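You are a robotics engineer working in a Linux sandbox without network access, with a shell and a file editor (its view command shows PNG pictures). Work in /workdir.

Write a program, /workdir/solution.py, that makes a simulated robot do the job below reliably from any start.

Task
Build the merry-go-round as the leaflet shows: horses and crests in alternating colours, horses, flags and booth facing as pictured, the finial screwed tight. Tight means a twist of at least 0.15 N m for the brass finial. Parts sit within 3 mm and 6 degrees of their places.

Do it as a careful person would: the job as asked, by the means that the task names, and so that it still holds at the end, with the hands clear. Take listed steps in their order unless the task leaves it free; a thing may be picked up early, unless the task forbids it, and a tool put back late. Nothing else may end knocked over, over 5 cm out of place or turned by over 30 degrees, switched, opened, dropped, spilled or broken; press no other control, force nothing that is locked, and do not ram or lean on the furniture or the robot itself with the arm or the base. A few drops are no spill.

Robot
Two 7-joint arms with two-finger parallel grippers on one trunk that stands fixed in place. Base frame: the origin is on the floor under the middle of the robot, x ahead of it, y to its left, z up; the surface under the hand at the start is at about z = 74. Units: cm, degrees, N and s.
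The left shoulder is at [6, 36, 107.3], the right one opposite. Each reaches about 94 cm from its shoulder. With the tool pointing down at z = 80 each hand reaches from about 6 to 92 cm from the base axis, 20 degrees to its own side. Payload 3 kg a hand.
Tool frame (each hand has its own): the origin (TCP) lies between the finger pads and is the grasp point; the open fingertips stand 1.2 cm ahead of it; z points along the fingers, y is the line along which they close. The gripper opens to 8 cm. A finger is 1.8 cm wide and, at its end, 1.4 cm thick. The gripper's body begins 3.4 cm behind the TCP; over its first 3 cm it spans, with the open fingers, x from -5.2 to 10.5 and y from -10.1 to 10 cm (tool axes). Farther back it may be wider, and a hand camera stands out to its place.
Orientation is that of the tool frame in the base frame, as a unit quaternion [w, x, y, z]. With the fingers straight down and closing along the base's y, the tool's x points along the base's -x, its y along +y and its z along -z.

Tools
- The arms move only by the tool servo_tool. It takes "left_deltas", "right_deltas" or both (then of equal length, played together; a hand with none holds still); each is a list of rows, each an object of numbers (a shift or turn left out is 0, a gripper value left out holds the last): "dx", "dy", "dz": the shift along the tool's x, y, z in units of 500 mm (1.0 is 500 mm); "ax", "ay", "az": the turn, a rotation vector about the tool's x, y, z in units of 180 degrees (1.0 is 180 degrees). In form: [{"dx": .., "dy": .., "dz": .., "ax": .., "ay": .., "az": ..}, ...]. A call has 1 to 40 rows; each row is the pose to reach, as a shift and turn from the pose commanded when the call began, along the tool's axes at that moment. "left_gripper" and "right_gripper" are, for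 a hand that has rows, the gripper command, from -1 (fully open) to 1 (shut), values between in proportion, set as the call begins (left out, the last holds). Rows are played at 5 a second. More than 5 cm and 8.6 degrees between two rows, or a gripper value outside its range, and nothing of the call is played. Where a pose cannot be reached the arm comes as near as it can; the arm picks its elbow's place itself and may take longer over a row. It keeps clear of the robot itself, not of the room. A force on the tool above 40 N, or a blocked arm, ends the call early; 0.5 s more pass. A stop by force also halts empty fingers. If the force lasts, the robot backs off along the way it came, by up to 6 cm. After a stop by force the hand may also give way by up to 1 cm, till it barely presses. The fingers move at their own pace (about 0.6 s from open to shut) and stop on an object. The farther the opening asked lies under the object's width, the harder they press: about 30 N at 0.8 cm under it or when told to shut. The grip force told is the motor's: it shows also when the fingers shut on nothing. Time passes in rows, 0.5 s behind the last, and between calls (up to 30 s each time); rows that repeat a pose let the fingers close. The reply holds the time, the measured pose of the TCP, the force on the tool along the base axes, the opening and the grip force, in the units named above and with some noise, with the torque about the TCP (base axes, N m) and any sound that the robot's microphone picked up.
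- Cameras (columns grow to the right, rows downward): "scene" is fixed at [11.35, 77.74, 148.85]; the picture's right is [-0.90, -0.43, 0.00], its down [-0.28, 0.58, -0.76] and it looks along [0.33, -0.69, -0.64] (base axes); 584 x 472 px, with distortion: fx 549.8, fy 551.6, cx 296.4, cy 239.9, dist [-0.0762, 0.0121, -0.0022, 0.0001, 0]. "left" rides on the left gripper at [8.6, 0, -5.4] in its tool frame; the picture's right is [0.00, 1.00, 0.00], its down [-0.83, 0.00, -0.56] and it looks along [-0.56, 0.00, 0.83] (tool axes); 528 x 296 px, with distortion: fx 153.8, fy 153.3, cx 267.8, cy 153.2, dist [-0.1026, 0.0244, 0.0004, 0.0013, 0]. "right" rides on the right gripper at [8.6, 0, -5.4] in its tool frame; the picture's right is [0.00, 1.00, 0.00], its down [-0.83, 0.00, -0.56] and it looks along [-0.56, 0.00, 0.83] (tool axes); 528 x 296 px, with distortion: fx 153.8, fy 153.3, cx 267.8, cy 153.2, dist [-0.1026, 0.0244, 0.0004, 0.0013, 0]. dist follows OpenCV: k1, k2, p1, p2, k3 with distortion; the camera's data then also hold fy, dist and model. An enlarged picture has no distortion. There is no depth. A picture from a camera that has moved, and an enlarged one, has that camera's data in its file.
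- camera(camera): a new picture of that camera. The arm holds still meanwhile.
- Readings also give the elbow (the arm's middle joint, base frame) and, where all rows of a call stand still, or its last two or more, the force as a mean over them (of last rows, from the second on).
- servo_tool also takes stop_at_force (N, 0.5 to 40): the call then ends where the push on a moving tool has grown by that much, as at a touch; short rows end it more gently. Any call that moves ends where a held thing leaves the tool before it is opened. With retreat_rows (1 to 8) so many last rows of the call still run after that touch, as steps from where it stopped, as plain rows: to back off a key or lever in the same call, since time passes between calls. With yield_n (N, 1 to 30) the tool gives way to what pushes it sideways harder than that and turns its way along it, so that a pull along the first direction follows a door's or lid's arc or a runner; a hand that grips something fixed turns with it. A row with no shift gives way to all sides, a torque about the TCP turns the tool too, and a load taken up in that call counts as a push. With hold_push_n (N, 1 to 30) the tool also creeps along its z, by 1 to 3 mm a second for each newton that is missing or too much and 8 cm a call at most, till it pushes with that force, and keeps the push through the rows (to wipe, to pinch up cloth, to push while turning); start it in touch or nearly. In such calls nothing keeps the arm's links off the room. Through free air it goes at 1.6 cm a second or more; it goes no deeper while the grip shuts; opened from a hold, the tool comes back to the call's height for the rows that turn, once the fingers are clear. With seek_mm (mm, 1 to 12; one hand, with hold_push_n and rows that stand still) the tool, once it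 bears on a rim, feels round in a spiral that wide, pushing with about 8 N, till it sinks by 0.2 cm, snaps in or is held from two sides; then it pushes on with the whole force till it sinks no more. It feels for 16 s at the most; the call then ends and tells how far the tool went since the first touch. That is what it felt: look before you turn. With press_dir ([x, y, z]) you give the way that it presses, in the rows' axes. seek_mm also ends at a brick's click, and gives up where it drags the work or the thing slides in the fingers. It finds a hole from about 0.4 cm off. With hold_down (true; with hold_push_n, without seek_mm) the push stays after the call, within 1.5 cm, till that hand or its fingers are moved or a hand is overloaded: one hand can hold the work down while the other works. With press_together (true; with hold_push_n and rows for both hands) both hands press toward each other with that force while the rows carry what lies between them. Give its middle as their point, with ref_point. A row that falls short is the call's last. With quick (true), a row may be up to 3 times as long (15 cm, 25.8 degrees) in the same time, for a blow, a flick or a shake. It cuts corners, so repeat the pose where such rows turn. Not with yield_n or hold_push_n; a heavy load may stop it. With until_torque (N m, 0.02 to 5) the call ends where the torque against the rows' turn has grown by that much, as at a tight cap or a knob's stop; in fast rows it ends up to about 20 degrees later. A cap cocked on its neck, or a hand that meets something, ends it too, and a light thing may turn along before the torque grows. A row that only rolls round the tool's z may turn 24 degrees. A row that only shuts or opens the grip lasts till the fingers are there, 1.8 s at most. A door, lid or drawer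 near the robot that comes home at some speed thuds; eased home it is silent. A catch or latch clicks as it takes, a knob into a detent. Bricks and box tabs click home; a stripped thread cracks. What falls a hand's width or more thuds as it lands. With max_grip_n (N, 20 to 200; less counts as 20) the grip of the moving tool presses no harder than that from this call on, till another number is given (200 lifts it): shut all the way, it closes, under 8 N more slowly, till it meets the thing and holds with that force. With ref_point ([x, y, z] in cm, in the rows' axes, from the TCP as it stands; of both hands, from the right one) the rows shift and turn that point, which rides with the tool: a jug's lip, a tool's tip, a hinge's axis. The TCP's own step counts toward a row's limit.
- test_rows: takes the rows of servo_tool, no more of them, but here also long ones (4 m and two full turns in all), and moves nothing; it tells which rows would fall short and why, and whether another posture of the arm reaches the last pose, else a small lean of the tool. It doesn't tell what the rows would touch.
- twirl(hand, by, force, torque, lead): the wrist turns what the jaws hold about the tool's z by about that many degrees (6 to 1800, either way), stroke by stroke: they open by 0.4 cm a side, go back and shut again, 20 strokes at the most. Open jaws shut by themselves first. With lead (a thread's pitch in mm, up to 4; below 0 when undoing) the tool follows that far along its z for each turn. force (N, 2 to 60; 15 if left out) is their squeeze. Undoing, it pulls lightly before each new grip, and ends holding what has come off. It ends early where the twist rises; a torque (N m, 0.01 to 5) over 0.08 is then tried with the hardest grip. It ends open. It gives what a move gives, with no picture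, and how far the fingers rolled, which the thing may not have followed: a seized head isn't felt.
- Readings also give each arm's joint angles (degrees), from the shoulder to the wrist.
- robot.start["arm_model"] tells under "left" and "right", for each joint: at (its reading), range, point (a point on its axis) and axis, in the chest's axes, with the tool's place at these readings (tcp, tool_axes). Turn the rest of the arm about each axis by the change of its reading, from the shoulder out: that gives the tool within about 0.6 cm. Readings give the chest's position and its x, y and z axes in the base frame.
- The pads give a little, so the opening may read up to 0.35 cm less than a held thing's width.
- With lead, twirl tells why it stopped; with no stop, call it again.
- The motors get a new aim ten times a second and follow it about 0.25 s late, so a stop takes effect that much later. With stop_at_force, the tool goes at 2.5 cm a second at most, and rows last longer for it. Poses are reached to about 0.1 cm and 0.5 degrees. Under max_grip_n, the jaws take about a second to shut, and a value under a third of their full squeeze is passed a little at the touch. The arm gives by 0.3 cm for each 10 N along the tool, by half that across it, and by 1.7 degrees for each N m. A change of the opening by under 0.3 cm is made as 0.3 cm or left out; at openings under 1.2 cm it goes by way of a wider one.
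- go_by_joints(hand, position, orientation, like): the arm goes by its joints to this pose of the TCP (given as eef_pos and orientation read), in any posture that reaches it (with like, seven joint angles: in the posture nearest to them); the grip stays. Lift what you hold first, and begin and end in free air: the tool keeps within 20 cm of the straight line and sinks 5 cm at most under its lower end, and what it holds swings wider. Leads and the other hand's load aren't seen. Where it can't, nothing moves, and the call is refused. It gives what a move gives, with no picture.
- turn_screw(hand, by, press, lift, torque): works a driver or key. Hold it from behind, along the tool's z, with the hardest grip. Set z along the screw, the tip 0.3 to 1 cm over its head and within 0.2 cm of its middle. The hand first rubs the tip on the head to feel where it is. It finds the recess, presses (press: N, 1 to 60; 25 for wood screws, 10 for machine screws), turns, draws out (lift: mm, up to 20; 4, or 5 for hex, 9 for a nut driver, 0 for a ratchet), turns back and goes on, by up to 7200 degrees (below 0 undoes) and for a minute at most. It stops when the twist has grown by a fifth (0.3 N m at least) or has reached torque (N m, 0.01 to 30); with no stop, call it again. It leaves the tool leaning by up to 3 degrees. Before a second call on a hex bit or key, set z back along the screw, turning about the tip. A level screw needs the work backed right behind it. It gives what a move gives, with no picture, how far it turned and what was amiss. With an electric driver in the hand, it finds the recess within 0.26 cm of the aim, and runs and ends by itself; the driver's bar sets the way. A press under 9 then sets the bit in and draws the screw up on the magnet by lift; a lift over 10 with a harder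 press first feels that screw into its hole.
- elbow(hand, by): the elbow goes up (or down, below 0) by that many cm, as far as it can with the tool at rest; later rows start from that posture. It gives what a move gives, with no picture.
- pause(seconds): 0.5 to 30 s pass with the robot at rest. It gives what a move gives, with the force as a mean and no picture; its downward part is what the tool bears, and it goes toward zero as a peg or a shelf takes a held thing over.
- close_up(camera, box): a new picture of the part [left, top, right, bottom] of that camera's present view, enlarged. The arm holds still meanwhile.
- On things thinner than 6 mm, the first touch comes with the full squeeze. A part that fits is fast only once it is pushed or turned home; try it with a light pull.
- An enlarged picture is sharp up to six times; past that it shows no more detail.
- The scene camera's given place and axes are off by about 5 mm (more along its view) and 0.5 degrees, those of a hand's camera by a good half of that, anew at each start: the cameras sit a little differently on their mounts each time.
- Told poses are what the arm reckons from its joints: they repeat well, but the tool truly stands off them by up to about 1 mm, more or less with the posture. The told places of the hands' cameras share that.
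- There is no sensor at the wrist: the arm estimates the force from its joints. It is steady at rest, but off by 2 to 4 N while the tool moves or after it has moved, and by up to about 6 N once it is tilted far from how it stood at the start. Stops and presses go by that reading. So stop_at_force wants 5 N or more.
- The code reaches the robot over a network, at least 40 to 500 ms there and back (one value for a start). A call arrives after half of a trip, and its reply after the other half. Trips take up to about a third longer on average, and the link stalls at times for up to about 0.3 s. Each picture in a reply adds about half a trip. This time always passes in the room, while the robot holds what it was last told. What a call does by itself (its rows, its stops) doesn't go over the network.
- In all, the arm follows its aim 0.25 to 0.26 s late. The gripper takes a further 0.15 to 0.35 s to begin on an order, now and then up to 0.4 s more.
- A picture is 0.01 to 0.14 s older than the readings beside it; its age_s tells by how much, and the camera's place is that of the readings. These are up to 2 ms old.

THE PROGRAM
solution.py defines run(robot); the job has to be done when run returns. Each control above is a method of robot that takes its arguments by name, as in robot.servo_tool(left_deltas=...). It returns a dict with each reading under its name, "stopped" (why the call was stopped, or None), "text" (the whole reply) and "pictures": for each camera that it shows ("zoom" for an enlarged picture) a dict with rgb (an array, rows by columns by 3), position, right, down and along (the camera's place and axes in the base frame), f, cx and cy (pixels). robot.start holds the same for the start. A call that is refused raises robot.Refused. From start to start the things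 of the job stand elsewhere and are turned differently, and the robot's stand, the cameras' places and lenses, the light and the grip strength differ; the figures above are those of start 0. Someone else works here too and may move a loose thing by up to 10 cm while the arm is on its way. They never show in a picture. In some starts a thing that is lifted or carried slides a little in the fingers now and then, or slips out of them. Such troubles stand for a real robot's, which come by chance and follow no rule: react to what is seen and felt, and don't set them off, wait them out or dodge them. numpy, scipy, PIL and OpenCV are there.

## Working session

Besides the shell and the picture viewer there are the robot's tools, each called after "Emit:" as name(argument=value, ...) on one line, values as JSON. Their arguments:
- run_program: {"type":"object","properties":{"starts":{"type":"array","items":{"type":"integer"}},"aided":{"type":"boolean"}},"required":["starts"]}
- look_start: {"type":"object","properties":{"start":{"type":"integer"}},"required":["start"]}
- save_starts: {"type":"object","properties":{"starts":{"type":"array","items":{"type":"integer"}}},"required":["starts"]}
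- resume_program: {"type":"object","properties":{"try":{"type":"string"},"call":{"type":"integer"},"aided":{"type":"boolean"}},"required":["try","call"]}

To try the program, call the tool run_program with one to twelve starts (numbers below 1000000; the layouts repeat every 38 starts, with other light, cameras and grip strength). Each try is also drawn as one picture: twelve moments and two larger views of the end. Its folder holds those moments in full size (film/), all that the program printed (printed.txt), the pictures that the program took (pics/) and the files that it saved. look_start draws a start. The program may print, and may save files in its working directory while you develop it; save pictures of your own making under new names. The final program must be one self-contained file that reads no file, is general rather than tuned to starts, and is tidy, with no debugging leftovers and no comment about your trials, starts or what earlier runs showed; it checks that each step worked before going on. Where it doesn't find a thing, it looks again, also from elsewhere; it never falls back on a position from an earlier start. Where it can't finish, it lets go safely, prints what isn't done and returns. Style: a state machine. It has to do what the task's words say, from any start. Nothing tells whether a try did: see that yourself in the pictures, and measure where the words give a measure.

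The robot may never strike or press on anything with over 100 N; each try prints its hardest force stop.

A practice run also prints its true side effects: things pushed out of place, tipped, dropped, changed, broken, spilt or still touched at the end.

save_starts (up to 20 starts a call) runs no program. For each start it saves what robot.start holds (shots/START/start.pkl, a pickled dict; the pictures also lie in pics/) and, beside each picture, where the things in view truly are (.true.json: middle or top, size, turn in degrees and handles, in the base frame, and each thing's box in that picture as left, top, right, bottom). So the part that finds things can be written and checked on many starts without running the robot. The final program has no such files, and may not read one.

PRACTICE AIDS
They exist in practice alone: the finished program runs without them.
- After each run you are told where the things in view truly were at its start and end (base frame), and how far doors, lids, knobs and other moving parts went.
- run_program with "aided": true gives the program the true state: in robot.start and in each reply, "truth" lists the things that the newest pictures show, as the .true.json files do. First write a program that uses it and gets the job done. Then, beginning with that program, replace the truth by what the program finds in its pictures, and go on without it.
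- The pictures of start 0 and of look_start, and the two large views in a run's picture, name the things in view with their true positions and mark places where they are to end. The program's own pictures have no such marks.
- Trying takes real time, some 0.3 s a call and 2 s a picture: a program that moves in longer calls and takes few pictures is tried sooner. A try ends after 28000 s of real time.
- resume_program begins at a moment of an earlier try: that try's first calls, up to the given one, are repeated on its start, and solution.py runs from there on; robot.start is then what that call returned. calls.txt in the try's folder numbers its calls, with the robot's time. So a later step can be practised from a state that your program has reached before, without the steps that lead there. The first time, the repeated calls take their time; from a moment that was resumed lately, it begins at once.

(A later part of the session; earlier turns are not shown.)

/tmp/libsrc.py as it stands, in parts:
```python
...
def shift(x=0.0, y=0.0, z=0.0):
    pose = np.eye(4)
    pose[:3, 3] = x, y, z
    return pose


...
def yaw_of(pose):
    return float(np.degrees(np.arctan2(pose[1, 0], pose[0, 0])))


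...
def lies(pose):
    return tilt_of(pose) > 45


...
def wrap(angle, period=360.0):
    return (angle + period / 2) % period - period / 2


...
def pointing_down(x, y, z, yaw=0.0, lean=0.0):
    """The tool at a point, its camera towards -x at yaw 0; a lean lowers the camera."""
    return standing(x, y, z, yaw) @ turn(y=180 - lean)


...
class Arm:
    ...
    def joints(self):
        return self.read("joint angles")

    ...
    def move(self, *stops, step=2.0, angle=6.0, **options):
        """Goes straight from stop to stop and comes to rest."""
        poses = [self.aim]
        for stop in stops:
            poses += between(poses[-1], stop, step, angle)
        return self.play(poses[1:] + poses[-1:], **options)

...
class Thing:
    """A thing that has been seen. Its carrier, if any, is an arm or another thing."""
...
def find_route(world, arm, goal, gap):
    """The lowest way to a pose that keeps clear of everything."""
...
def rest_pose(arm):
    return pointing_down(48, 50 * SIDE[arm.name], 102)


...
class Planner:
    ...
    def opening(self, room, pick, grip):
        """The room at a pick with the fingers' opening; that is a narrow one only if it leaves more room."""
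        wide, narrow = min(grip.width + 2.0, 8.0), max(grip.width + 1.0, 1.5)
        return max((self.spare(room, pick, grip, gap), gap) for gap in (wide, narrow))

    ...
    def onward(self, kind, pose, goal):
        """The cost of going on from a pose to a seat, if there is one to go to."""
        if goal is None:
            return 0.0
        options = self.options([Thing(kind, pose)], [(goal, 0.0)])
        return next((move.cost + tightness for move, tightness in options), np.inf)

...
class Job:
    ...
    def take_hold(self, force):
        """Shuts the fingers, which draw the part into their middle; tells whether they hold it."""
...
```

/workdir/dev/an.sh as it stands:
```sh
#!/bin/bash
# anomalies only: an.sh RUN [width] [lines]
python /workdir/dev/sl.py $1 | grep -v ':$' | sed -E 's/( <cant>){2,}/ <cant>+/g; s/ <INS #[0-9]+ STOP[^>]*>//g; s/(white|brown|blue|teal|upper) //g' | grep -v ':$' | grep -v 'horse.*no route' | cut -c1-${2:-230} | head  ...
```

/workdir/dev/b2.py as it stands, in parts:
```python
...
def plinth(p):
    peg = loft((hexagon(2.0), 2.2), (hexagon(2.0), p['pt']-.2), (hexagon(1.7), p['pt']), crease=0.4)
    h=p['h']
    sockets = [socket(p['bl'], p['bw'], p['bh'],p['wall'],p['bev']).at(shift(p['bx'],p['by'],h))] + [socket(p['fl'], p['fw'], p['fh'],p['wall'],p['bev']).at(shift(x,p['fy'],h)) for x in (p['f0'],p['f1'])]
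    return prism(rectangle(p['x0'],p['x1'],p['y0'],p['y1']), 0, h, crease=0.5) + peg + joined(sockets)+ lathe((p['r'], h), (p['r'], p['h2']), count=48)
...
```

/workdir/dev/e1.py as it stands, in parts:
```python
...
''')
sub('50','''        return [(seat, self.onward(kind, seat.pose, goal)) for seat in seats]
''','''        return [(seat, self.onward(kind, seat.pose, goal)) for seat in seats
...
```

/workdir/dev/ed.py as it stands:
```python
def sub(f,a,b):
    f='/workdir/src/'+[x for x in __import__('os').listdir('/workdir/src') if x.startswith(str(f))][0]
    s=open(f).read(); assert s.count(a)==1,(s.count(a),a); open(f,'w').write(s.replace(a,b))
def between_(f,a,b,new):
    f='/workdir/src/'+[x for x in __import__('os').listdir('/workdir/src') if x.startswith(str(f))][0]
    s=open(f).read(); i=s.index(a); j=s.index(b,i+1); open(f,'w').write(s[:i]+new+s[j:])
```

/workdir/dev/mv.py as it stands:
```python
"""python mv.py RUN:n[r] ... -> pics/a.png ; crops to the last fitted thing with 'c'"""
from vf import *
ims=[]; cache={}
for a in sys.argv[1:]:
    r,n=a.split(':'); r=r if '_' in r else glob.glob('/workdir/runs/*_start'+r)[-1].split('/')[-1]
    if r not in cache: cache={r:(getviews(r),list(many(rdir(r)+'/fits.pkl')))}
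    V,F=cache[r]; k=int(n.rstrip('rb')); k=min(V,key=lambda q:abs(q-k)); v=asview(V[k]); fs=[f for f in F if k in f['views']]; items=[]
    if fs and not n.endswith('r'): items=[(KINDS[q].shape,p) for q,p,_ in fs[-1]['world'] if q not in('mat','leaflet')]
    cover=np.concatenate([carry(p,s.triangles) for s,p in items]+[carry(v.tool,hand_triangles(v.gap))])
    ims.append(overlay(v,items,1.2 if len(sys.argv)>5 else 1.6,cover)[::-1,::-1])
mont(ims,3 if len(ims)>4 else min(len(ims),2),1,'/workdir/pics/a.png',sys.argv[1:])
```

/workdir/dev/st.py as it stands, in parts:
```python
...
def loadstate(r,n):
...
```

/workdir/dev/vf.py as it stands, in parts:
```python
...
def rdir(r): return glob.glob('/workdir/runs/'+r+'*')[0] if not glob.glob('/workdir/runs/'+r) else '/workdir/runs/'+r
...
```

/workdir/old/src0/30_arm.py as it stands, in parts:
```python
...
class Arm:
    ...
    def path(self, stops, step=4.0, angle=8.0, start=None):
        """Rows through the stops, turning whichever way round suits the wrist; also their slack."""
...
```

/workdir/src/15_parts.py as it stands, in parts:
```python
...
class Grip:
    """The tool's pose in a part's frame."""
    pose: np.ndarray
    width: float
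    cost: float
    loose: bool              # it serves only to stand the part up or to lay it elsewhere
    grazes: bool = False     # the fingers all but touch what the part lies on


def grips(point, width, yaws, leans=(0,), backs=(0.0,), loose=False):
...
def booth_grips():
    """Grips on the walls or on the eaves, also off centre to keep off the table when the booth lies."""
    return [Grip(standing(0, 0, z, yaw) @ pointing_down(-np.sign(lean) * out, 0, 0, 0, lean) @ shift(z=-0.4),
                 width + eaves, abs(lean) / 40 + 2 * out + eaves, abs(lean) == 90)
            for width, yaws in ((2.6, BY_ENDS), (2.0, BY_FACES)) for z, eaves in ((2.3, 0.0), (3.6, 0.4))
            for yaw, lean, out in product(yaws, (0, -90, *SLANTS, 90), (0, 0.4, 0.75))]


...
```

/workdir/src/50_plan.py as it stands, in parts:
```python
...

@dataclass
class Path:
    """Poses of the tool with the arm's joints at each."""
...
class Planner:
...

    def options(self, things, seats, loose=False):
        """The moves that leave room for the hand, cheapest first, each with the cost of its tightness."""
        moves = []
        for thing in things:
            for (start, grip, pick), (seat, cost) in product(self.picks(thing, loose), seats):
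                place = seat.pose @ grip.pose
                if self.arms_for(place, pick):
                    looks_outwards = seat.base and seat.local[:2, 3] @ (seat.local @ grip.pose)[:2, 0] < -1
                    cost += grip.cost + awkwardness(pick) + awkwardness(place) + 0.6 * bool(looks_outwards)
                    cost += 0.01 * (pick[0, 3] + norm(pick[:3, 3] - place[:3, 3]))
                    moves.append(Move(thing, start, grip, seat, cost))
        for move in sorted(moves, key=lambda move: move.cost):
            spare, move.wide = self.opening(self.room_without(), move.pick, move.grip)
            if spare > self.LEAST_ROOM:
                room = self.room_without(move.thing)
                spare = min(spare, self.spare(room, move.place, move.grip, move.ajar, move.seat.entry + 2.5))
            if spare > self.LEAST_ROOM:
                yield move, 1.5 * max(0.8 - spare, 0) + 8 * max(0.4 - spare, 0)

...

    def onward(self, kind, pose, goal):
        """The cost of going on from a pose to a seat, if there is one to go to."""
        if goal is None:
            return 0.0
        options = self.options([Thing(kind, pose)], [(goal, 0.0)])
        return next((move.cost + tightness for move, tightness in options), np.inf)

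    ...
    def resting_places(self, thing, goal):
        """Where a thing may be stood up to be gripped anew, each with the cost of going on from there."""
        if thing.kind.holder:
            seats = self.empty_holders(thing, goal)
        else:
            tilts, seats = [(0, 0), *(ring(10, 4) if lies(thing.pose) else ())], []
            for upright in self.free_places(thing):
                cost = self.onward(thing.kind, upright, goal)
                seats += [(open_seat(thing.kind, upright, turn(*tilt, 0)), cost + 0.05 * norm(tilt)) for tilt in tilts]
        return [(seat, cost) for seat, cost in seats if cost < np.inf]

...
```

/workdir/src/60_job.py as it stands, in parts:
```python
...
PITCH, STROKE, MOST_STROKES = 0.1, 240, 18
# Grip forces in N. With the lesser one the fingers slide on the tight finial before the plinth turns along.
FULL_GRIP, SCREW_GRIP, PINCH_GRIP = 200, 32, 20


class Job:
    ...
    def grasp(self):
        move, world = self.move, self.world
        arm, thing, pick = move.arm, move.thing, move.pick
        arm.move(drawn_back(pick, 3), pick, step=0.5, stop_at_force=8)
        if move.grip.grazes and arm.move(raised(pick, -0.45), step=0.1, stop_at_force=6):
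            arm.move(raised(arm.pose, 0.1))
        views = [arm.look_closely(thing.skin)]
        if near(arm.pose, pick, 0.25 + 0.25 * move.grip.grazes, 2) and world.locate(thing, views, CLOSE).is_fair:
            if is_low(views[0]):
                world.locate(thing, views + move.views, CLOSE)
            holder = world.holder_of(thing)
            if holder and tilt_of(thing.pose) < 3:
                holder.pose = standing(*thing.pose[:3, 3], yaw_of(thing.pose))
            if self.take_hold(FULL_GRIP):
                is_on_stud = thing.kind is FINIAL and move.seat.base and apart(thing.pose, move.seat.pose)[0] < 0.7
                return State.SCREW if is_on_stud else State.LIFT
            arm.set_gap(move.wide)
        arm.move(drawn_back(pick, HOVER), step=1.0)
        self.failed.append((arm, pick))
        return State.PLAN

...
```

```bash
cd /workdir/dev; cat > e2.py <<'E'
from ed import *
sub('50','''    def options(self, things, seats, loose=False):
        """The moves that leave room for the hand, cheapest first, each with the cost of its tightness."""
''','''    def options(self, things, seats, loose=False, gone=()):
        """The moves that leave room for the hand, cheapest first, each with the cost of its tightness."""
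''')
sub('50','''self.opening(self.room_without(), move.pick, move.grip)
            if spare''','''self.opening(self.room_without(*gone), move.pick, move.grip)
            if spare''')
sub('50','''                room = self.room_without(move.thing)
                spare''','''                room = self.room_without(*gone or [move.thing])
                spare''')
sub('50','''    def onward(self, kind, pose, goal):
        """The cost of going on from a pose to a seat, if there is one to go to."""
        if goal is None:
            return 0.0
        options = self.options([Thing(kind, pose)], [(goal, 0.0)])
''','''    def onward(self, thing, pose, goal):
        """The cost of bringing a thing on from another pose to a seat, if there is one to go to."""
        if goal is None:
            return 0.0
        options = self.options([Thing(thing.kind, pose)], [(goal, 0.0)], gone=[thing])
''')
sub('50','''self.onward(kind, seat.pose, goal)''','''self.onward(thing, seat.pose, goal)''')
sub('50','''self.onward(thing.kind, upright, goal)''','''self.onward(thing, upright, goal)''')
# eaves: gently
sub('15','''    grazes: bool = False     # the fingers all but touch what the part lies on
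''','''    grazes: bool = False     # the fingers all but touch what the part lies on
    force: float = FULL_GRIP
''')
sub('15','''@dataclass
class Grip:''','''# Grip forces in N. With the middle one the fingers slide on the tight finial before the plinth turns along.
FULL_GRIP, SCREW_GRIP, LIGHT_GRIP = 200, 32, 20


@dataclass
class Grip:''')
sub('15','''    """Grips on the walls or on the eaves, also off centre to keep off the table when the booth lies."""
''','''    """Grips on the walls, or light ones on the sharp eaves; also off centre, for a booth that lies."""
''')
sub('15','''                 width + eaves, abs(lean) / 40 + 2 * out + eaves, abs(lean) == 90)
''','''                 width + eaves, abs(lean) / 40 + 2 * out + 3 * eaves, abs(lean) == 90,
                 force=LIGHT_GRIP if eaves else FULL_GRIP)
''')
sub('60','''# Grip forces in N. With the lesser one the fingers slide on the tight finial before the plinth turns along.
FULL_GRIP, SCREW_GRIP, PINCH_GRIP = 200, 32, 20
''','')
sub('60','PINCH_GRIP','LIGHT_GRIP')
sub('60','self.take_hold(FULL_GRIP)','self.take_hold(move.grip.force)')
E
python e2.py; (python sim.py 034_start38:626 &  python sim.py 034_start111:597 034_start80:581; wait); grep -n "finial\|ribs\|SCREW\|REGRIP" ../runs/034_start41/log.txt | tail -32 | cut -c1-170
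```

```text
03438 [49. -8.] 10s REST0 flag r y94>-86 l30>30 c7.6 2s; flag r y4>179 l45>45 c3.2 2s; REST0 flag r y3>4 l40>40 c6.3 1s; flag r y4>-1 l40>40 c4.3 3s
034111 [50. -2.] 23s REST0 booth r y60>60 l35>35 c7.6 11s; booth r@-93 y-30>-3 l30>30 c3.0 1s; REST0 flag r@-7 y-85>95 l1>0 c7.9 2s; flag r y5>177 l45>45 c3.2 2s; REST0 flag r y7>5 l40>40 c6.5 1s; flag r@-100 y5>-3 l40>40 c3.8 3s
03480 [60. -7.] 16s REST0 booth r y81>-90 l30>30 c6.3 11s; booth r y0>-10 l30>30 c2.5 1s; flag r@-100 y-0>-10 l40>40 c3.1 2s; flag r y1>-10 l40>40 c3.1 1s
734:SCREW call 508 real 935
737:REGRIP call 510 real 950
743:    fit finial      v[514] s0.20 e 0.68 p 0.69 n  202 d [-0.04 -0.06 -0.01 -0.06 -0.03  0.09]   0.0s
746:SCREW call 516 real 957
749:REGRIP call 518 real 968
755:    fit finial      v[522] s0.20 e 0.68 p 0.69 n  202 d [-0.   -0.17 -0.01  0.06 -0.   -0.05]   0.0s
758:SCREW call 524 real 974
761:REGRIP call 526 real 987
767:    fit finial      v[530] s0.20 e 0.62 p 0.74 n  201 d [ 0.04 -0.08 -0.   -0.06  0.05 -0.04]   0.1s
770:SCREW call 532 real 994
773:REGRIP call 534 real 1007
779:    fit finial      v[538] s0.20 e 0.70 p 0.65 n  198 d [-0.03 -0.06 -0.03  0.03  0.06  0.02]   0.0s
782:SCREW call 540 real 1015
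786:  ribs 0.0 height 0.16
787:REGRIP call 545 real 1031
793:    fit finial      v[549] s0.20 e 0.67 p 0.59 n  197 d [-0.01 -0.01  0.02  0.15 -0.08 -0.03]   0.0s
796:SCREW call 551 real 1037
800:  ribs 0.0 height 0.06
801:REGRIP call 556 real 1055
807:    fit finial      v[560] s0.20 e 0.69 p 0.60 n  195 d [ 0.03  0.01 -0.01  0.05 -0.11  0.05]   0.1s
810:SCREW call 562 real 1062
814:  ribs 0.2 height 0.02
815:REGRIP call 567 real 1083
821:    fit finial      v[571] s0.20 e 0.72 p 0.58 n  194 d [-0.03  0.03  0.04  0.03 -0.12 -0.02]   0.0s
824:SCREW call 573 real 1090
828:  ribs 4.0 height -0.08
829:REGRIP call 578 real 1110
835:    fit finial      v[582] s0.20 e 0.72 p 0.56 n  194 d [-0.05  0.07  0.07  0.06 -0.09  0.03]   0.1s
838:SCREW call 584 real 1117
842:  ribs 4.2 height -0.02
850:    fit finial      v[593] s0.15 e 0.74 p 0.62 n  227 d [  0.05   0.03   0.04   0.32   0.15 -75.41]   0.1s
1060:    fit finial      v[683, 694, 701, 712] s0.15 e 0.83 p 0.49 n  278 d [-0.01 -0.01 -0.02 -0.25  0.14 -0.37]   0.2s
```

```bash
cd /workdir/dev; cat > s2.py <<'E'
from st import *
import os
def rel(job):
    p=yaw_of(job.plinth.thing.pose); S=job.seats
    return ' '.join('%5.1f'%wrap(yaw_of(S[i].thing.pose)-p,60) if S[i].thing else '    -' for i in (0,7,8,15))
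for d in sorted(sum((glob.glob('/workdir/runs/'+a+'*') for a in sys.argv[1:]),[])):
    r=d.split('/')[-1]; sc=sorted(glob.glob(d+'/st/*_SCREW.pkl')); pl=sorted(glob.glob(d+'/st/*_PLAN.pkl'))
    if not sc: continue
    L=lambda f:loadstate(r,int(os.path.basename(f)[:4]))
    a,b,c=L(sc[0]),L(sc[-1]),L(pl[-1])
    print(r[9:].rjust(4),rel(a),'|',rel(b),'|',rel(c),'| plinth turned %.1f'%wrap(yaw_of(c.plinth.thing.pose)-yaw_of(a.plinth.thing.pose)))
E
python s2.py 034; cd ..; sed -n 836,852p runs/034_start41/log.txt | cut -c1-150; grep -A12 "^INSPECT call 6" runs/034_start41/log.txt >/dev/null; sed -n 1040,1046p runs/034_start41/log.txt | cut -c1-140
```

```text
 100  -0.3   0.1   0.1  -0.6 |  -0.3   0.1   0.1  -0.6 |  -0.3  -1.5  -1.7  -2.0 | plinth turned -0.8
 111   0.2   0.8   0.6   0.1 |   0.2   0.8   0.6  -0.3 |   0.2  -2.5  -2.7  -3.5 | plinth turned -0.5
 139  -0.4  -1.0  -0.4  -1.4 |  -0.4  -1.0  -0.4  -1.5 |  -0.4  -1.8  -1.1  -2.0 | plinth turned -1.6
  38   1.5  -0.4   0.1  -0.8 |   1.5  -0.4   0.1  -0.5 |   1.5  -0.4   0.1  -0.7 | plinth turned -0.2
  39   0.9  -0.5   0.0  -1.3 |   0.9  -0.5   0.0  -1.7 |   0.9  -0.3   0.1  -0.8 | plinth turned -2.2
  41   1.8  -0.8  -1.1  -1.7 |   1.8  -0.8  -1.1  -1.4 |   1.8  -4.1  -4.4  -4.5 | plinth turned 1.1
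  45   0.1   1.2   1.7   1.3 |   0.1   1.2   1.7   0.8 |   0.1  -2.4  -1.9  -2.7 | plinth turned -0.3
  80  -1.1  -0.2   0.0  -1.0 |  -1.1  -0.2   0.0  -1.1 |  -1.1  -0.2   0.0  -0.4 | plinth turned -2.2
  82   0.3  -0.1   0.0  -0.1 |   0.3  -0.1   0.0  -0.7 |   0.3  -1.1  -1.3  -1.5 | plinth turned -0.5
  87   1.0   1.1   1.7   1.5 |   1.0   1.1   1.7   1.9 |   1.0  -2.8  -1.9  -2.2 | plinth turned -0.7
  88  -2.1   0.3  -0.1   0.1 |  -2.1   0.3  -0.1  -0.2 |  -2.1  -1.4  -2.0  -1.4 | plinth turned -0.1
  95   1.5  -0.4  -0.2   0.1 |   1.5  -0.4  -0.2  -0.2 |   1.5  -1.8  -1.7  -1.7 | plinth turned 0.3
  #583 servo_tool r rows 2 t 1096 pos [56.73  1.67 90.49] F [1.1 1.8 0.9] Tz -0.13 gap 3.54 gf 0.0 J [   1   32   39  108  -26   49 -133]  
  #584 servo_tool r rows 3 t 1098 pos [56.73  1.68 90.49] F [0.4 2.4 0.6] Tz -0.15 gap 2.51 gf 30.0 J [   1   32   39  108  -26   50 -133]  
SCREW call 584 real 1117
  #585 servo_tool r rows 21 t 1104 pos [56.74  1.62 90.47] F [ 3.4  0.7 -0.2] Tz -0.15 gap 2.55 gf 29.6 J [ 17  28  21 108 -13  47 -36] STOP stopped i
  #586 servo_tool r rows 3 t 1105 pos [56.7   1.69 90.45] F [2.5 0.2 1. ] Tz -0.02 gap 2.55 gf 30.1 J [ 18  27  20 108 -12  47 -29]  
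  #588 servo_tool r rows 2 t 1107 pos [56.7   1.66 90.45] F [2.7 0.3 0.3] Tz 0.07 gap 2.53 gf 29.8 J [ 19  27  19 108 -12  47 -25]  
  ribs 4.2 height -0.02
  #590 servo_tool r rows 2 t 1108 pos [56.7   1.66 90.45] F [2.8 0.3 1.6] Tz -0.03 gap 2.53 gf 29.8 J [ 19  27  19 108 -12  47 -27]  
RELEASE call 590 real 1136
  #591 servo_tool r rows 3 t 1110 pos [56.7   1.66 90.45] F [2.7 0.5 1.6] Tz -0.03 gap 3.54 gf 0.0 J [ 19  27  19 108 -12  47 -27]  
  #592 servo_tool r rows 11 t 1113 pos [56.75  1.68 96.45] F [ 0.9  1.8 -1.3] Tz -0.16 gap 3.54 gf 0.0 J [ 18  22  21 106 -10  53 -28]  
CHECK call 592 real 1138
    fit plinth      v[593] s0.20 e 0.61 p 0.89 n 1494 d [-0.    0.01 -0.03 -0.19 -0.15  0.36]   0.7s
    fit canopy      v[593] s0.05 e 0.62 p 0.83 n  608 d [ 0.01 -0.    0.01 -0.22  0.3   0.65]   0.2s
    fit finial      v[593] s0.15 e 0.74 p 0.62 n  227 d [  0.05   0.03   0.04   0.32   0.15 -75.41]   0.1s
PLAN call 593 real 1141
APPROACH call 593 real 1148 booth right seat at [ 41.46 -30.31  77.07] yaws 3 -3 leans 31 30 cost 3.37 [-93.76 -43.92  69.3  139.25  44.69  67.31 -52.
  NO ROUTE right [ 50.66 -59.78  94.44] yaw 15 tilt 25
  #707 servo_tool r rows 8 t 1359 pos [ 48.91 -53.37  93.92] F [ 4.2  1.5 -0.8] Tz -0.11 gap 2.23 gf 0.1 J [ -92   29   74  124  154  -29 -1
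  NO ROUTE right [ 48. -50. 102.] yaw 0 tilt 0
  #709 servo_tool r rows 5 t 1363 pos [ 48.08 -57.41  95.61] F [ 1.1  1.6 -1. ] Tz -0.30 gap 2.23 gf 0.0 J [ -96   31   73  119  158  -33 -2
  NO ROUTE right [ 48. -50. 102.] yaw 0 tilt 0
  #711 servo_tool l rows 11 t 1367 pos [51.98 13.62 94.91] F [-0.8 -2.   0.5] Tz 0.12 gap 3.7 gf 0.0 J [ 26   0  -2 142  43  28 -88]  
    fit plinth      v[683, 694, 701, 712] s0.20 e 0.59 p 0.68 n 6916 d [-0.09 -0.07 -0.07 -0.03  0.19 -0.49]   2.0s
```

```bash
cd /workdir; for d in runs/03[14]_*; do n=$(grep -c "NO ROUTE.*\[ 48\. .*50\. 102\.\]" $d/log.txt); [ $n -gt 0 ] && echo -n "${d:5}:$n "; done; echo; grep -h "REFUSED" runs/03[14]*/log.txt | cut -d' ' -f4- | sort | uniq -c; for s in 139 82 87 45 88 95 100 39; do dev/an.sh 034_start$s 420 30 | grep -v "^#[0-9]* \(horse\|crest\|column\) [lr] y[-0-9>]*: \[[A-Z]* [a-z]* v[0-9]* e0.[6-9][0-9] p[0-9.]* d\[[^]]*\]\]$" | grep -v "^ FIND_PLINTH m0... m0...\( <SUR no route>\)*$" | grep -v ": INSPECT$" | sed -E 's/ d\[[^]]*\]//g' | cut -c1-260; done
```

```text
031_start73:1 034_start100:30 034_start111:17 034_start41:20 
      3 go_by_joints REFUSED it found no way there; nothing moved
== 034_start139
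 FIND_PLINTH m0.76 m0.88 (finial [ 41.19 -32.85 75.01] yaw 94 tilt 130)
#264 deck r y-6>-0: <CAR no route>
#403 canopy l y9>-15: [CAR plinth v420 e0.49 p0.87] [CAR column v420 e0.52 p0.88]
#459 flag r REST y0>4 l40>40: [APP flag v465 e0.94 p0.99]
#483 flag r y4>0 l40>40: [CHE flag v510 e0.96 p0.99]
#559 finial r REST y-30>60 l30>50: [CHE finial v584 e0.89 p0.61]
#587 finial r y4>-0: [REG plinth v612 e0.89 p0.93] r0.0/0.15 r0.0/0.09 r0.2/0.01 r3.5/-0.07 r4.0/-0.08
#760 flag r y4>0 l40>40: INSPECT [INS crest v805 e0.77 p0.98] P(10r) [CHE crest v817 e0.97 p0.00] INSPECT FINISH
== 034_start82
 FIND_PLINTH m0.88 m0.87 (finial [ 55.3 -41.31 75.99] yaw -61 tilt 90)
#79 platform l y13>-15: [ALI platform v101 e0.42 p0.98 BAD] [ALI platform v101 e0.87 p0.97]
#189 horse l y-3>-120: <CAR #201 STOP stopped in ro> RECOVER SEARCH [SEA horse v218 e0.30 p0.42 BAD] {horse 1/1} (horse [58.38 31.63 74.95] yaw -124 tilt 90) {horse 0/0}
#224 horse l y-34>-121 l45>45: <GRA #229 STOP stopped in ro>
#446 canopy l y27>0: <CAR #459 STOP stopped in ro> RECOVER SEARCH [SEA canopy v476 e0.93 p0.88] {canopy 0/0} {canopy 0/0}
#526 finial r REST y-30>60 l30>50: [CHE finial v550 e0.95 p0.64]
#553 finial r y1>0: <LIF #561 STOP stopped in ro> RECOVER SEARCH {finial 1/1} (finial [ 64.09 -37.74 76.3 ] yaw -3 tilt 0) {finial 0/0}
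#584 finial r y-6>0: [REG plinth v609 e0.83 p0.91] r0.0/0.17 r0.0/0.10 r0.0/0.01 r4.0/-0.06 <SCR #696 STOP stopped in ro> r3.8/0.02
#758 flag r y-1>-0 l41>40: [ALI flag v775 e0.90 p0.96] INSPECT [INS crest v804 e0.79 p0.71] P(14l) [CHE crest v814 e0.96 p0.00] INSPECT FINISH
== 034_start87
 FIND_PLINTH m0.79 m0.85 (finial [ 59.99 -40.43 75.91] yaw -109 tilt 90)
#80 platform l y-24>0: <CAR no route>
#189 horse l y3>-120: [APP horse v193 e0.76 p0.71] [CHE horse v209 e0.77 p0.49] P(5l) [CHE horse v219 e0.78 p0.47]
#278 deck r y12>-14: <CAR no route>
#417 canopy l y-8>16: <CAR no route>
#444 finial r REST y71>60: [LIF finial v455 e0.73 p0.72]
#468 finial r REST y-28>-90 l30>50: [CHE finial v492 e0.90 p0.64]
#495 finial r y0>2: [REG plinth v520 e0.58 p0.84] r0.0/0.14 r0.2/0.13 r3.0/0.10 r3.5/0.05
#612 booth r y92>86 l45>45: [ALI plinth v627 e0.89 p0.92]
#662 flag r y3>0 l40>40: [CHE flag v687 e0.79 p0.99] INSPECT [INS column v707 e0.52 p0.63] [INS column v707 e0.79 p0.83] [INS crest v707 e0.72 p0.76] [INS crest v707 e0.64 p0.72] [INS crest v707 e0.61 p0.92 d[-0.11 -0.06 0.09 -8.95 -0.38 -0.4
== 034_start45
 FIND_PLINTH m0.84 m0.87 (canopy [44.31 21.97 76.02] yaw 24 tilt 5)
#58 platform l y-3>13: [APP platform v61 e0.85 p0.96]
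#245 deck r y-4>13: [APP deck v248 e0.87 p0.90]
#270 crest r y92>104: [CHE crest v289 e0.88 p0.90] P(9l) [CHE crest v301 e0.84 p0.00]
#360 crest r y92>-16: [CHE crest v379 e0.94 p0.96] P(13l) [CHE crest v391 e0.88 p0.00]
#412 canopy l y24>-16 l5>1: [CAR column v429 e0.55 p0.87]
#460 finial r y0>-16: [REG plinth v485 e0.86 p0.90] r0.0/0.19 r0.0/0.11 r0.0/-0.00 r4.0/0.06 r3.5/-0.04
#580 booth r y2>8 l36>35: [ALI plinth v600 e0.71 p0.63]
#607 flag r y2>12 l40>39: [CHE flag v633 e0.85 p0.99]
#633 flag r y1>12 l40>40: INSPECT [INS plinth v678 e0.55 p0.69] [INS plinth v678 e0.71 p0.90] [INS column v678 e0.66 p0.76] [INS crest v678 e0.81 p0.92] [INS crest v678 e0.83 p0.86] P(11l) [CHE crest v688 e0.95 p0.00 d[-0.02 0.13 -0.01 
== 034_start88
#108 horse l y1>1: [ALI horse v120 e0.60 p0.66]
#127 horse l y4>60: [ALI horse v139 e0.57 p0.97]
#146 horse l y4>120: [CHE horse v169 e0.59 p0.47]
#190 horse l y5>-121: [ALI horse v203 e0.60 p0.50]
#334 crest r y93>30: [CHE crest v353 e0.90 p0.85] P(11r) [CHE crest v363 e0.98 p0.00]
#363 crest r y93>90: [CHE crest v382 e0.91 p0.96] P(12r) [CHE crest v392 e0.95 p0.00]
#430 canopy l y-8>0: <CAR no route>
#457 finial r y-130>-0: [REG plinth v485 e0.86 p0.90] r0.0/0.17 r0.0/0.10 r0.0/0.03 r3.5/-0.04 r4.2/-0.03
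#630 flag r y3>0 l40>40: INSPECT [INS crest v675 e0.69 p0.65] [INS crest v675 e0.79 p0.77] [INS crest v675 e0.81 p1.00] P(9r) P(10r) [CHE crest v697 e0.97 p0.00] P(12r) [CHE crest v707 e0.94 p0.00] INSPECT FINISH
== 034_start95
 FIND_PLINTH m0.84 m0.87 (finial [ 57.94 -32.05 75.95] yaw -21 tilt 91)
#247 column r y14>-1: [APP column v250 e0.86 p0.93] [LIF column v256 e0.52 p0.95] [LIF column v256 e0.85 p0.93]
#266 deck r y7>-16: <CAR no route>
#348 crest r y97>90: [CHE crest v367 e0.92 p0.98] P(12r) [CHE crest v377 e0.94 p0.00]
#416 canopy l y-26>-1: <CAR no route> [CHE column v443 e0.60 p0.89]
#446 finial r REST y-111>90 l41>40: [CHE finial v468 e0.80 p0.50]
#471 finial r y-2>-1: [REG plinth v496 e0.78 p0.92] r0.0/0.19 r0.2/0.14 r0.0/0.09 r4.5/0.01 r5.0/-0.06
#591 booth r y6>-2 l36>35: [ALI plinth v611 e0.72 p0.53]
#619 flag r y6>-1 l40>40: [CHE flag v643 e0.82 p0.99]
#643 flag r y8>-1 l45>45: INSPECT <INS no route> <INS no route> <INS no route> <INS no route> <INS no route> <INS no route> <INS no route> [INS plinth v685 e0.66 p0.73] [INS crest v685 e0.82 p0.73] [INS crest v685 e0.78 p1.00] P(10r) [CHE crest v697 e0.97 p0.0
== 034_start100
 FIND_PLINTH m0.69 m0.85 (booth [ 44.51 -41.11 75.43] yaw -100 tilt 89) (finial [ 50.78 -36.3 75.97] yaw -92 tilt 90)
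#80 platform l y13>0: <CAR #94 STOP stopped in ro> <CAR no route> RECOVER SEARCH [SEA platform v113 e0.13 p0.28 BAD] {platform 0/1} {platform 1/1} (platform [71.45 37.03 76.16] yaw -135 tilt 2) [SEA platform v119 e0.66 p0.94]
#119 platform l y12>0: <CAR no route> [ALI platform v137 e0.35 p0.71 BAD] [ALI platform v137 e0.73 p0.98]
#144 horse l y-6>-0: [LIF horse v153 e0.59 p0.64] [LIF horse v153 e0.60 p0.62] [ALI horse v156 e0.54 p0.65] [ALI horse v156 e0.57 p0.65]
#182 horse l y-7>120: [ALI horse v195 e0.56 p0.54] [ALI horse v195 e0.57 p0.54]
#223 horse l y-6>-120: [ALI horse v236 e0.60 p0.49] [ALI horse v236 e0.60 p0.49]
#243 horse l y-7>-60: [ALI horse v255 e0.60 p0.97] [ALI horse v255 e0.60 p0.96] [ALI platform v257 e0.60 p0.54] INSPECT
#286 column r y-22>0: [APP column v289 e0.91 p0.95] [ALI column v298 e0.79 p0.93]
#305 deck r y-9>-0: [ALI deck v323 e0.42 p0.70] [ALI deck v323 e0.86 p0.89]
#444 canopy l y11>-14: [CAR column v461 e0.58 p0.83]
#471 finial r REST y-2>-60 l35>45: [CHE finial v498 e0.81 p0.72]
#501 finial r y-4>0: [REG plinth v529 e0.71 p0.93] r0.0/0.20 r0.0/0.11 <SCR #602 STOP stopped in ro> r3.8/0.05 r3.2/0.05
#646 flag r y0>-0 l40>40: <cant>+ <APP no route>
#677 flag r y1>-0 l40>40: <APP no route> <APP no route> <APP no route> <APP no route> <APP no route> INSPECT <INS no route> <INS no route> <INS no route> <INS no route> <INS no route> <INS no route> <INS no route> <INS no route> <INS no route> <INS no route> <
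== 034_start39
 FIND_PLINTH m0.84 m0.79 (finial [ 44.23 -37.09 75.21] yaw 155 tilt 90)
#58 platform l y-1>12: <CAR no route>
#248 deck r y1>-3: <CAR no route>
#369 crest r REST y4>3: [ALI holder v381 e0.61 p0.00] [ALI holder v383 e0.58 p0.00] [CHE holder v390 e0.11 p0.00 BAD] [CHE crest v390 e0.54 p1.00] [CHE crest v393 e0.46 p1.00] [CHE crest v393 e0.71 p1.00]
#412 canopy l y10>-2: <CAR no route>
#463 finial r REST y-30>-60 l30>50: [CHE finial v487 e0.62 p0.64]
#490 finial r y-1>-1: [REG plinth v515 e0.68 p0.88] <SCR #535 STOP stopped in ro> r0.0/0.18 r0.2/0.19 <SCR #588 STOP stopped in ro> r4.2/0.18 <SCR #599 STOP stopped in ro> r3.8/0.09
#607 booth r y4>-2 l36>35: [APP booth v617 e0.83 p0.93]
#617 booth r y3>-2 l30>30: [ALI plinth v634 e0.56 p0.52]
#644 flag r y4>-3 l40>40: [APP flag v650 e0.71 p0.99]
#650 flag r y3>-3 l41>40: [ALI plinth v669 e0.44 p0.79] [CHE flag v676 e0.72 p0.99]
#676 flag r y4>-3 l40>40: [APP flag v682 e0.69 p0.99]
#682 flag r y3>-3 l40>40: [LIF flag v696 e0.54 p0.89] [CHE flag v706 e0.74 p0.99] INSPECT FINISH
```

```bash
cd /workdir; for s in 100 111 41; do echo == $s; grep -B1 "NO ROUTE.*\[ 48\. .*50\. 102\.\]" runs/034_start$s/log.txt | grep "servo_tool r" | sed -E 's/rows.*pos//; s/F .*J/J/; s/ +/ /g' | awk 'NR%3==1' | head -7; done; cd dev; python mv.py 39:372 39:381 39:390 39:393
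```

```text
== 100
 #679 servo_tool r [ 50.92 -16.95 89.83] J [-77 -33 116 137 134 1 -83] 
 #685 servo_tool r [ 51.02 -35.99 101.35] J [ 32 -11 -21 141 138 -14 -132] 
 #718 servo_tool r [ 45.03 -24.25 93.64] J [ 96 -2 -75 139 165 -18 -160] 
 #727 servo_tool r [ 40.56 -47.33 85.37] J [ 82 -20 -97 151 128 -8 -163] 
 #736 servo_tool r [ 42.94 -52.08 95.32] J [ 66 -33 -84 136 144 -31 -188] 
 #756 servo_tool r [ 39.52 -58.93 89.24] J [ 66 -40 -97 136 134 -28 -194] 
 #774 servo_tool r [ 30.94 -62.67 85.92] J [ 51 -48 -97 142 125 -30 -201] 
== 111
 #1186 servo_tool r [ 41.17 -17.23 86.41] J [ -92 -12 134 145 141 -5 -112] 
 #1192 servo_tool r [ 28.78 -16.7 96.5 ] J [ 39 -19 19 156 154 -26 -116] 
 #1201 servo_tool r [ 25.82 -45.65 93.85] J [ 19 -47 -46 169 145 -30 -188] 
 #1210 servo_tool r [ 26.52 -47.6 96.74] J [ 12 -42 -45 162 159 -33 -208] 
 #1221 servo_tool r [ 43.54 -53.88 95.31] J [ 69 -28 -92 132 157 -29 -204] 
== 41
 #648 servo_tool r [ 45.03 -18.35 97.48] J [-37 -18 83 149 115 -13 -67] 
 #654 servo_tool r [ 52.24 -32.5 111.31] J [ 28 -13 -15 127 155 -29 -148] 
 #689 servo_tool r [ 52.79 -31.6 95.83] J [ -66 24 84 130 129 -30 -141] 
 #698 servo_tool r [ 41.96 -40.68 101.77] J [-134 24 131 141 161 -32 -186] 
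 #707 servo_tool r [ 48.91 -53.37 93.92] J [ -92 29 74 124 154 -29 -199] 
```

View /workdir/pics/a.png

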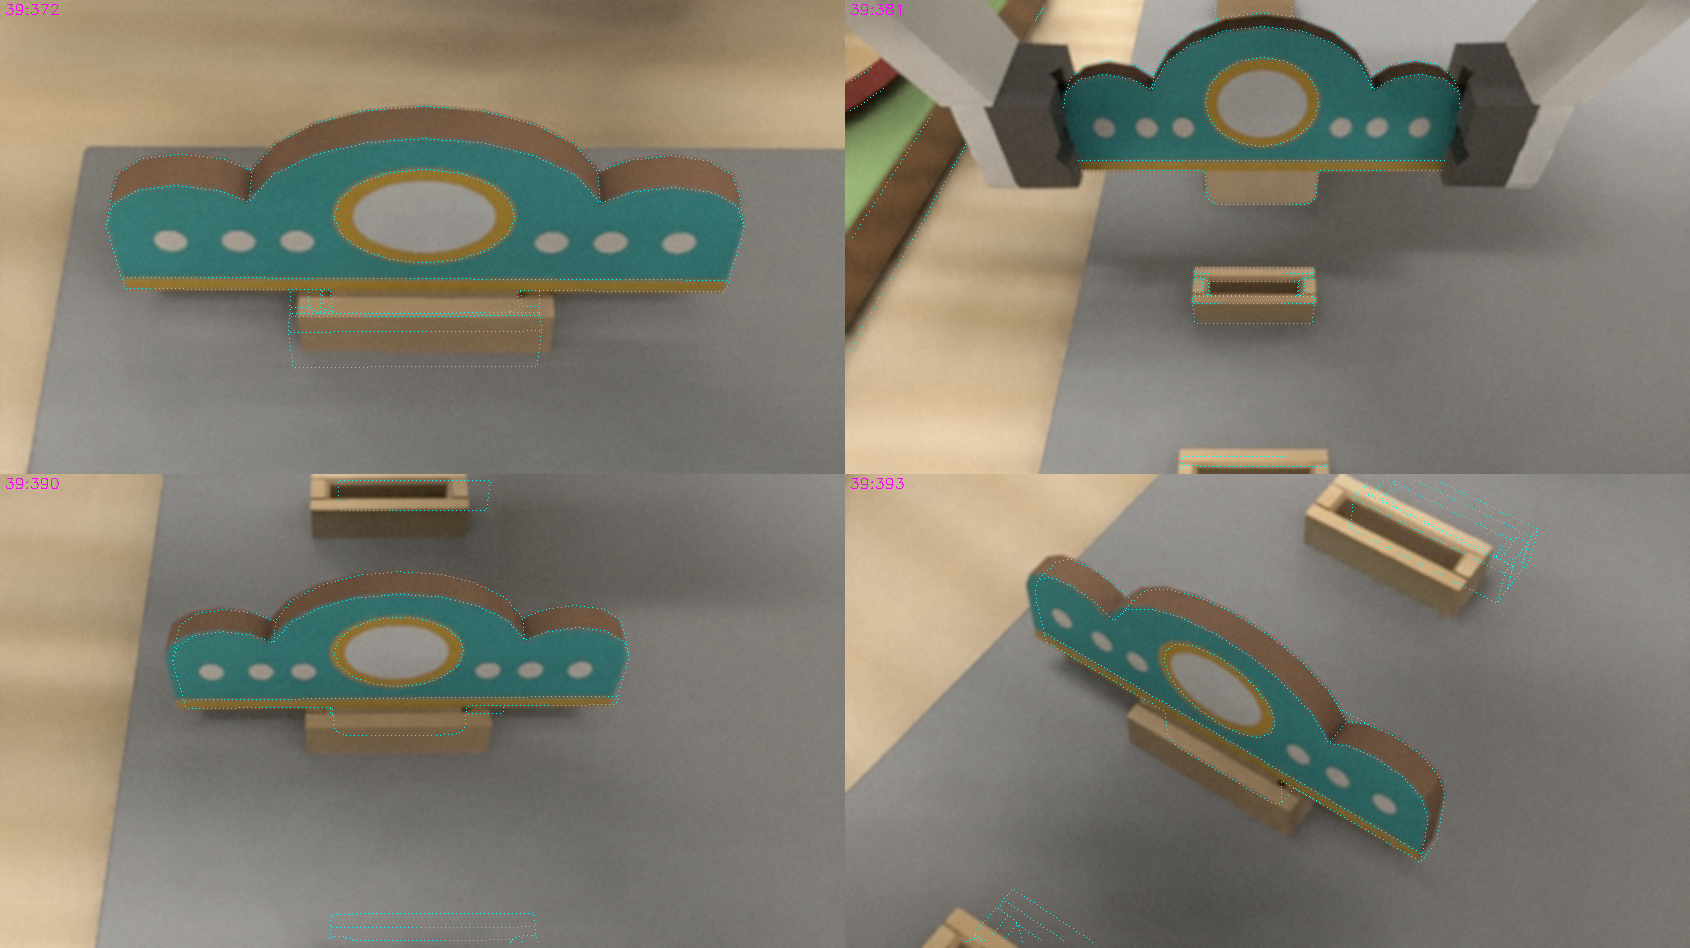

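```bash
cd /workdir; grep "crest" runs/034_start39/log.txt | sed -n 1,7p | cut -c1-90; awk '/APPROACH call 369/{f=1} f{print; n++} n>2{exit}' runs/034_start39/log.txt | cut -c1-150; grep "APPROACH.*crest" runs/034_start39/log.txt | cut -c1-110
```

```text
  gather blue crest 6/6 7s
       blue crest [ 71.05 -19.19  76.09] yaw 95 tilt 1 
       blue crest [ 66.29 -19.49  76.22] yaw 93 tilt 1 
       blue crest [ 52.51 -20.24  76.23] yaw 93 tilt 1 
       teal crest [ 75.46 -18.91  76.27] yaw 94 tilt 0 
       teal crest [ 61.65 -19.69  76.31] yaw 93 tilt 2 
       teal crest [ 57.05 -19.97  76.31] yaw 93 tilt 1 
APPROACH call 369 real 702 teal crest right REST at [ 75.46 -18.91  76.27] yaws 4 3 leans 0 0 cost 2.28 None
  #371 servo_tool r rows 14 t 684 pos [ 75.42 -18.95  82.56] F [-0.1 -0.5  1.4] Tz 0.17 gap 7.99 gf 0.0 J [ 8 47  7 86 -6 47 13]  
    fit teal crest  v[372] s0.60 e 0.84 p 1.00 n  492 d [ 0.09 -0.09  0.11 -0.39  0.05 -0.78] lean 0.2  0.1s
APPROACH call 273 real 566 blue crest right seat at [ 52.51 -20.24  76.23] yaws 93 86 leans 1 0 cost 1.25 None
APPROACH call 292 real 594 teal crest right seat at [ 57.05 -19.97  76.31] yaws -87 -33 leans 1 0 cost 1.19 No
APPROACH call 312 real 622 blue crest right seat at [ 66.29 -19.49  76.22] yaws 93 28 leans 1 0 cost 1.18 None
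APPROACH call 331 real 647 teal crest right seat at [ 61.65 -19.69  76.31] yaws 93 88 leans 2 0 cost 1.44 None
APPROACH call 350 real 674 blue crest right seat at [ 71.05 -19.19  76.09] yaws 95 -32 leans 1 0 cost 1.32 Non
APPROACH call 369 real 702 teal crest right REST at [ 75.46 -18.91  76.27] yaws 4 3 leans 0 0 cost 2.28 None
APPROACH call 393 real 739 teal crest right seat at [ 56.57 -19.59  76.2 ] yaws 92 29 leans 2 1 cost 1.47 None
```

```bash
cd /workdir/dev; ls ../runs/034_start41/st | tail -8 | tr '\n' ' '; ls ../runs/034_start100/st | tail -8 | tr '\n' ' '; cat > r4.py <<'E'
from sim import *
import re
for r,n in (('034_start100',677),('034_start111',1181),('034_start41',None)):
    n=n or int(os.path.basename(sorted(glob.glob(rdir(r)+'/st/*INSPECT.pkl'))[1])[:4])
    job=loadstate(r,n); a=job.arms['right']; print(r,a.aim[:3,3],a.joints.round())
    rest=rest_pose(a); res=[]
    for yaw,lean in product((0,-45,45),(0,20,40,60)):
        t=time.time(); g=pointing_down(*rest[:3,3],yaw,lean); res.append('%d/%d:%d'%(yaw,lean,find_route(job.world,a,g,3) is not None))
    print(' '.join(res),'same',find_route(job.world,a,shift(*(rest-a.aim)[:3,3])@a.aim,3) is not None)
E
python r4.py
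```

```text
0636_CARRY.pkl 0638_ALIGN.pkl 0646_PLAN.pkl 0668_CARRY.pkl 0670_ALIGN.pkl 0680_INSPECT.pkl 0680_PLAN.pkl 0712_PLAN.pkl 0701_ALIGN.pkl 0709_INSPECT.pkl 0709_PLAN.pkl 0743_PLAN.pkl 0743_STRAIGHTEN.pkl 0754_INSPECT.pkl 0754_PLAN.pkl 0770_PLAN.pkl 034_start100 [49.51 -8.3  83.58] [-81. -45. 130. 126. 140.  -2. -75.]
0/0:0 0/20:0 0/40:1 0/60:1 -45/0:0 -45/20:0 -45/40:1 -45/60:1 45/0:1 45/20:0 45/40:1 45/60:1 same True
034_start111 [38.37 -1.96 83.51] [-66. -44. 134. 128. 139. -13. -61.]
0/0:0 0/20:0 0/40:1 0/60:1 -45/0:0 -45/20:0 -45/40:1 -45/60:1 45/0:0 45/20:1 45/40:1 45/60:1 same True
034_start41 [41.93  1.6  83.06] [-67. -54. 133. 119. 138. -14. -57.]
0/0:0 0/20:0 0/40:1 0/60:1 -45/0:0 -45/20:0 -45/40:1 -45/60:1 45/0:0 45/20:1 45/40:1 45/60:1 same True
```

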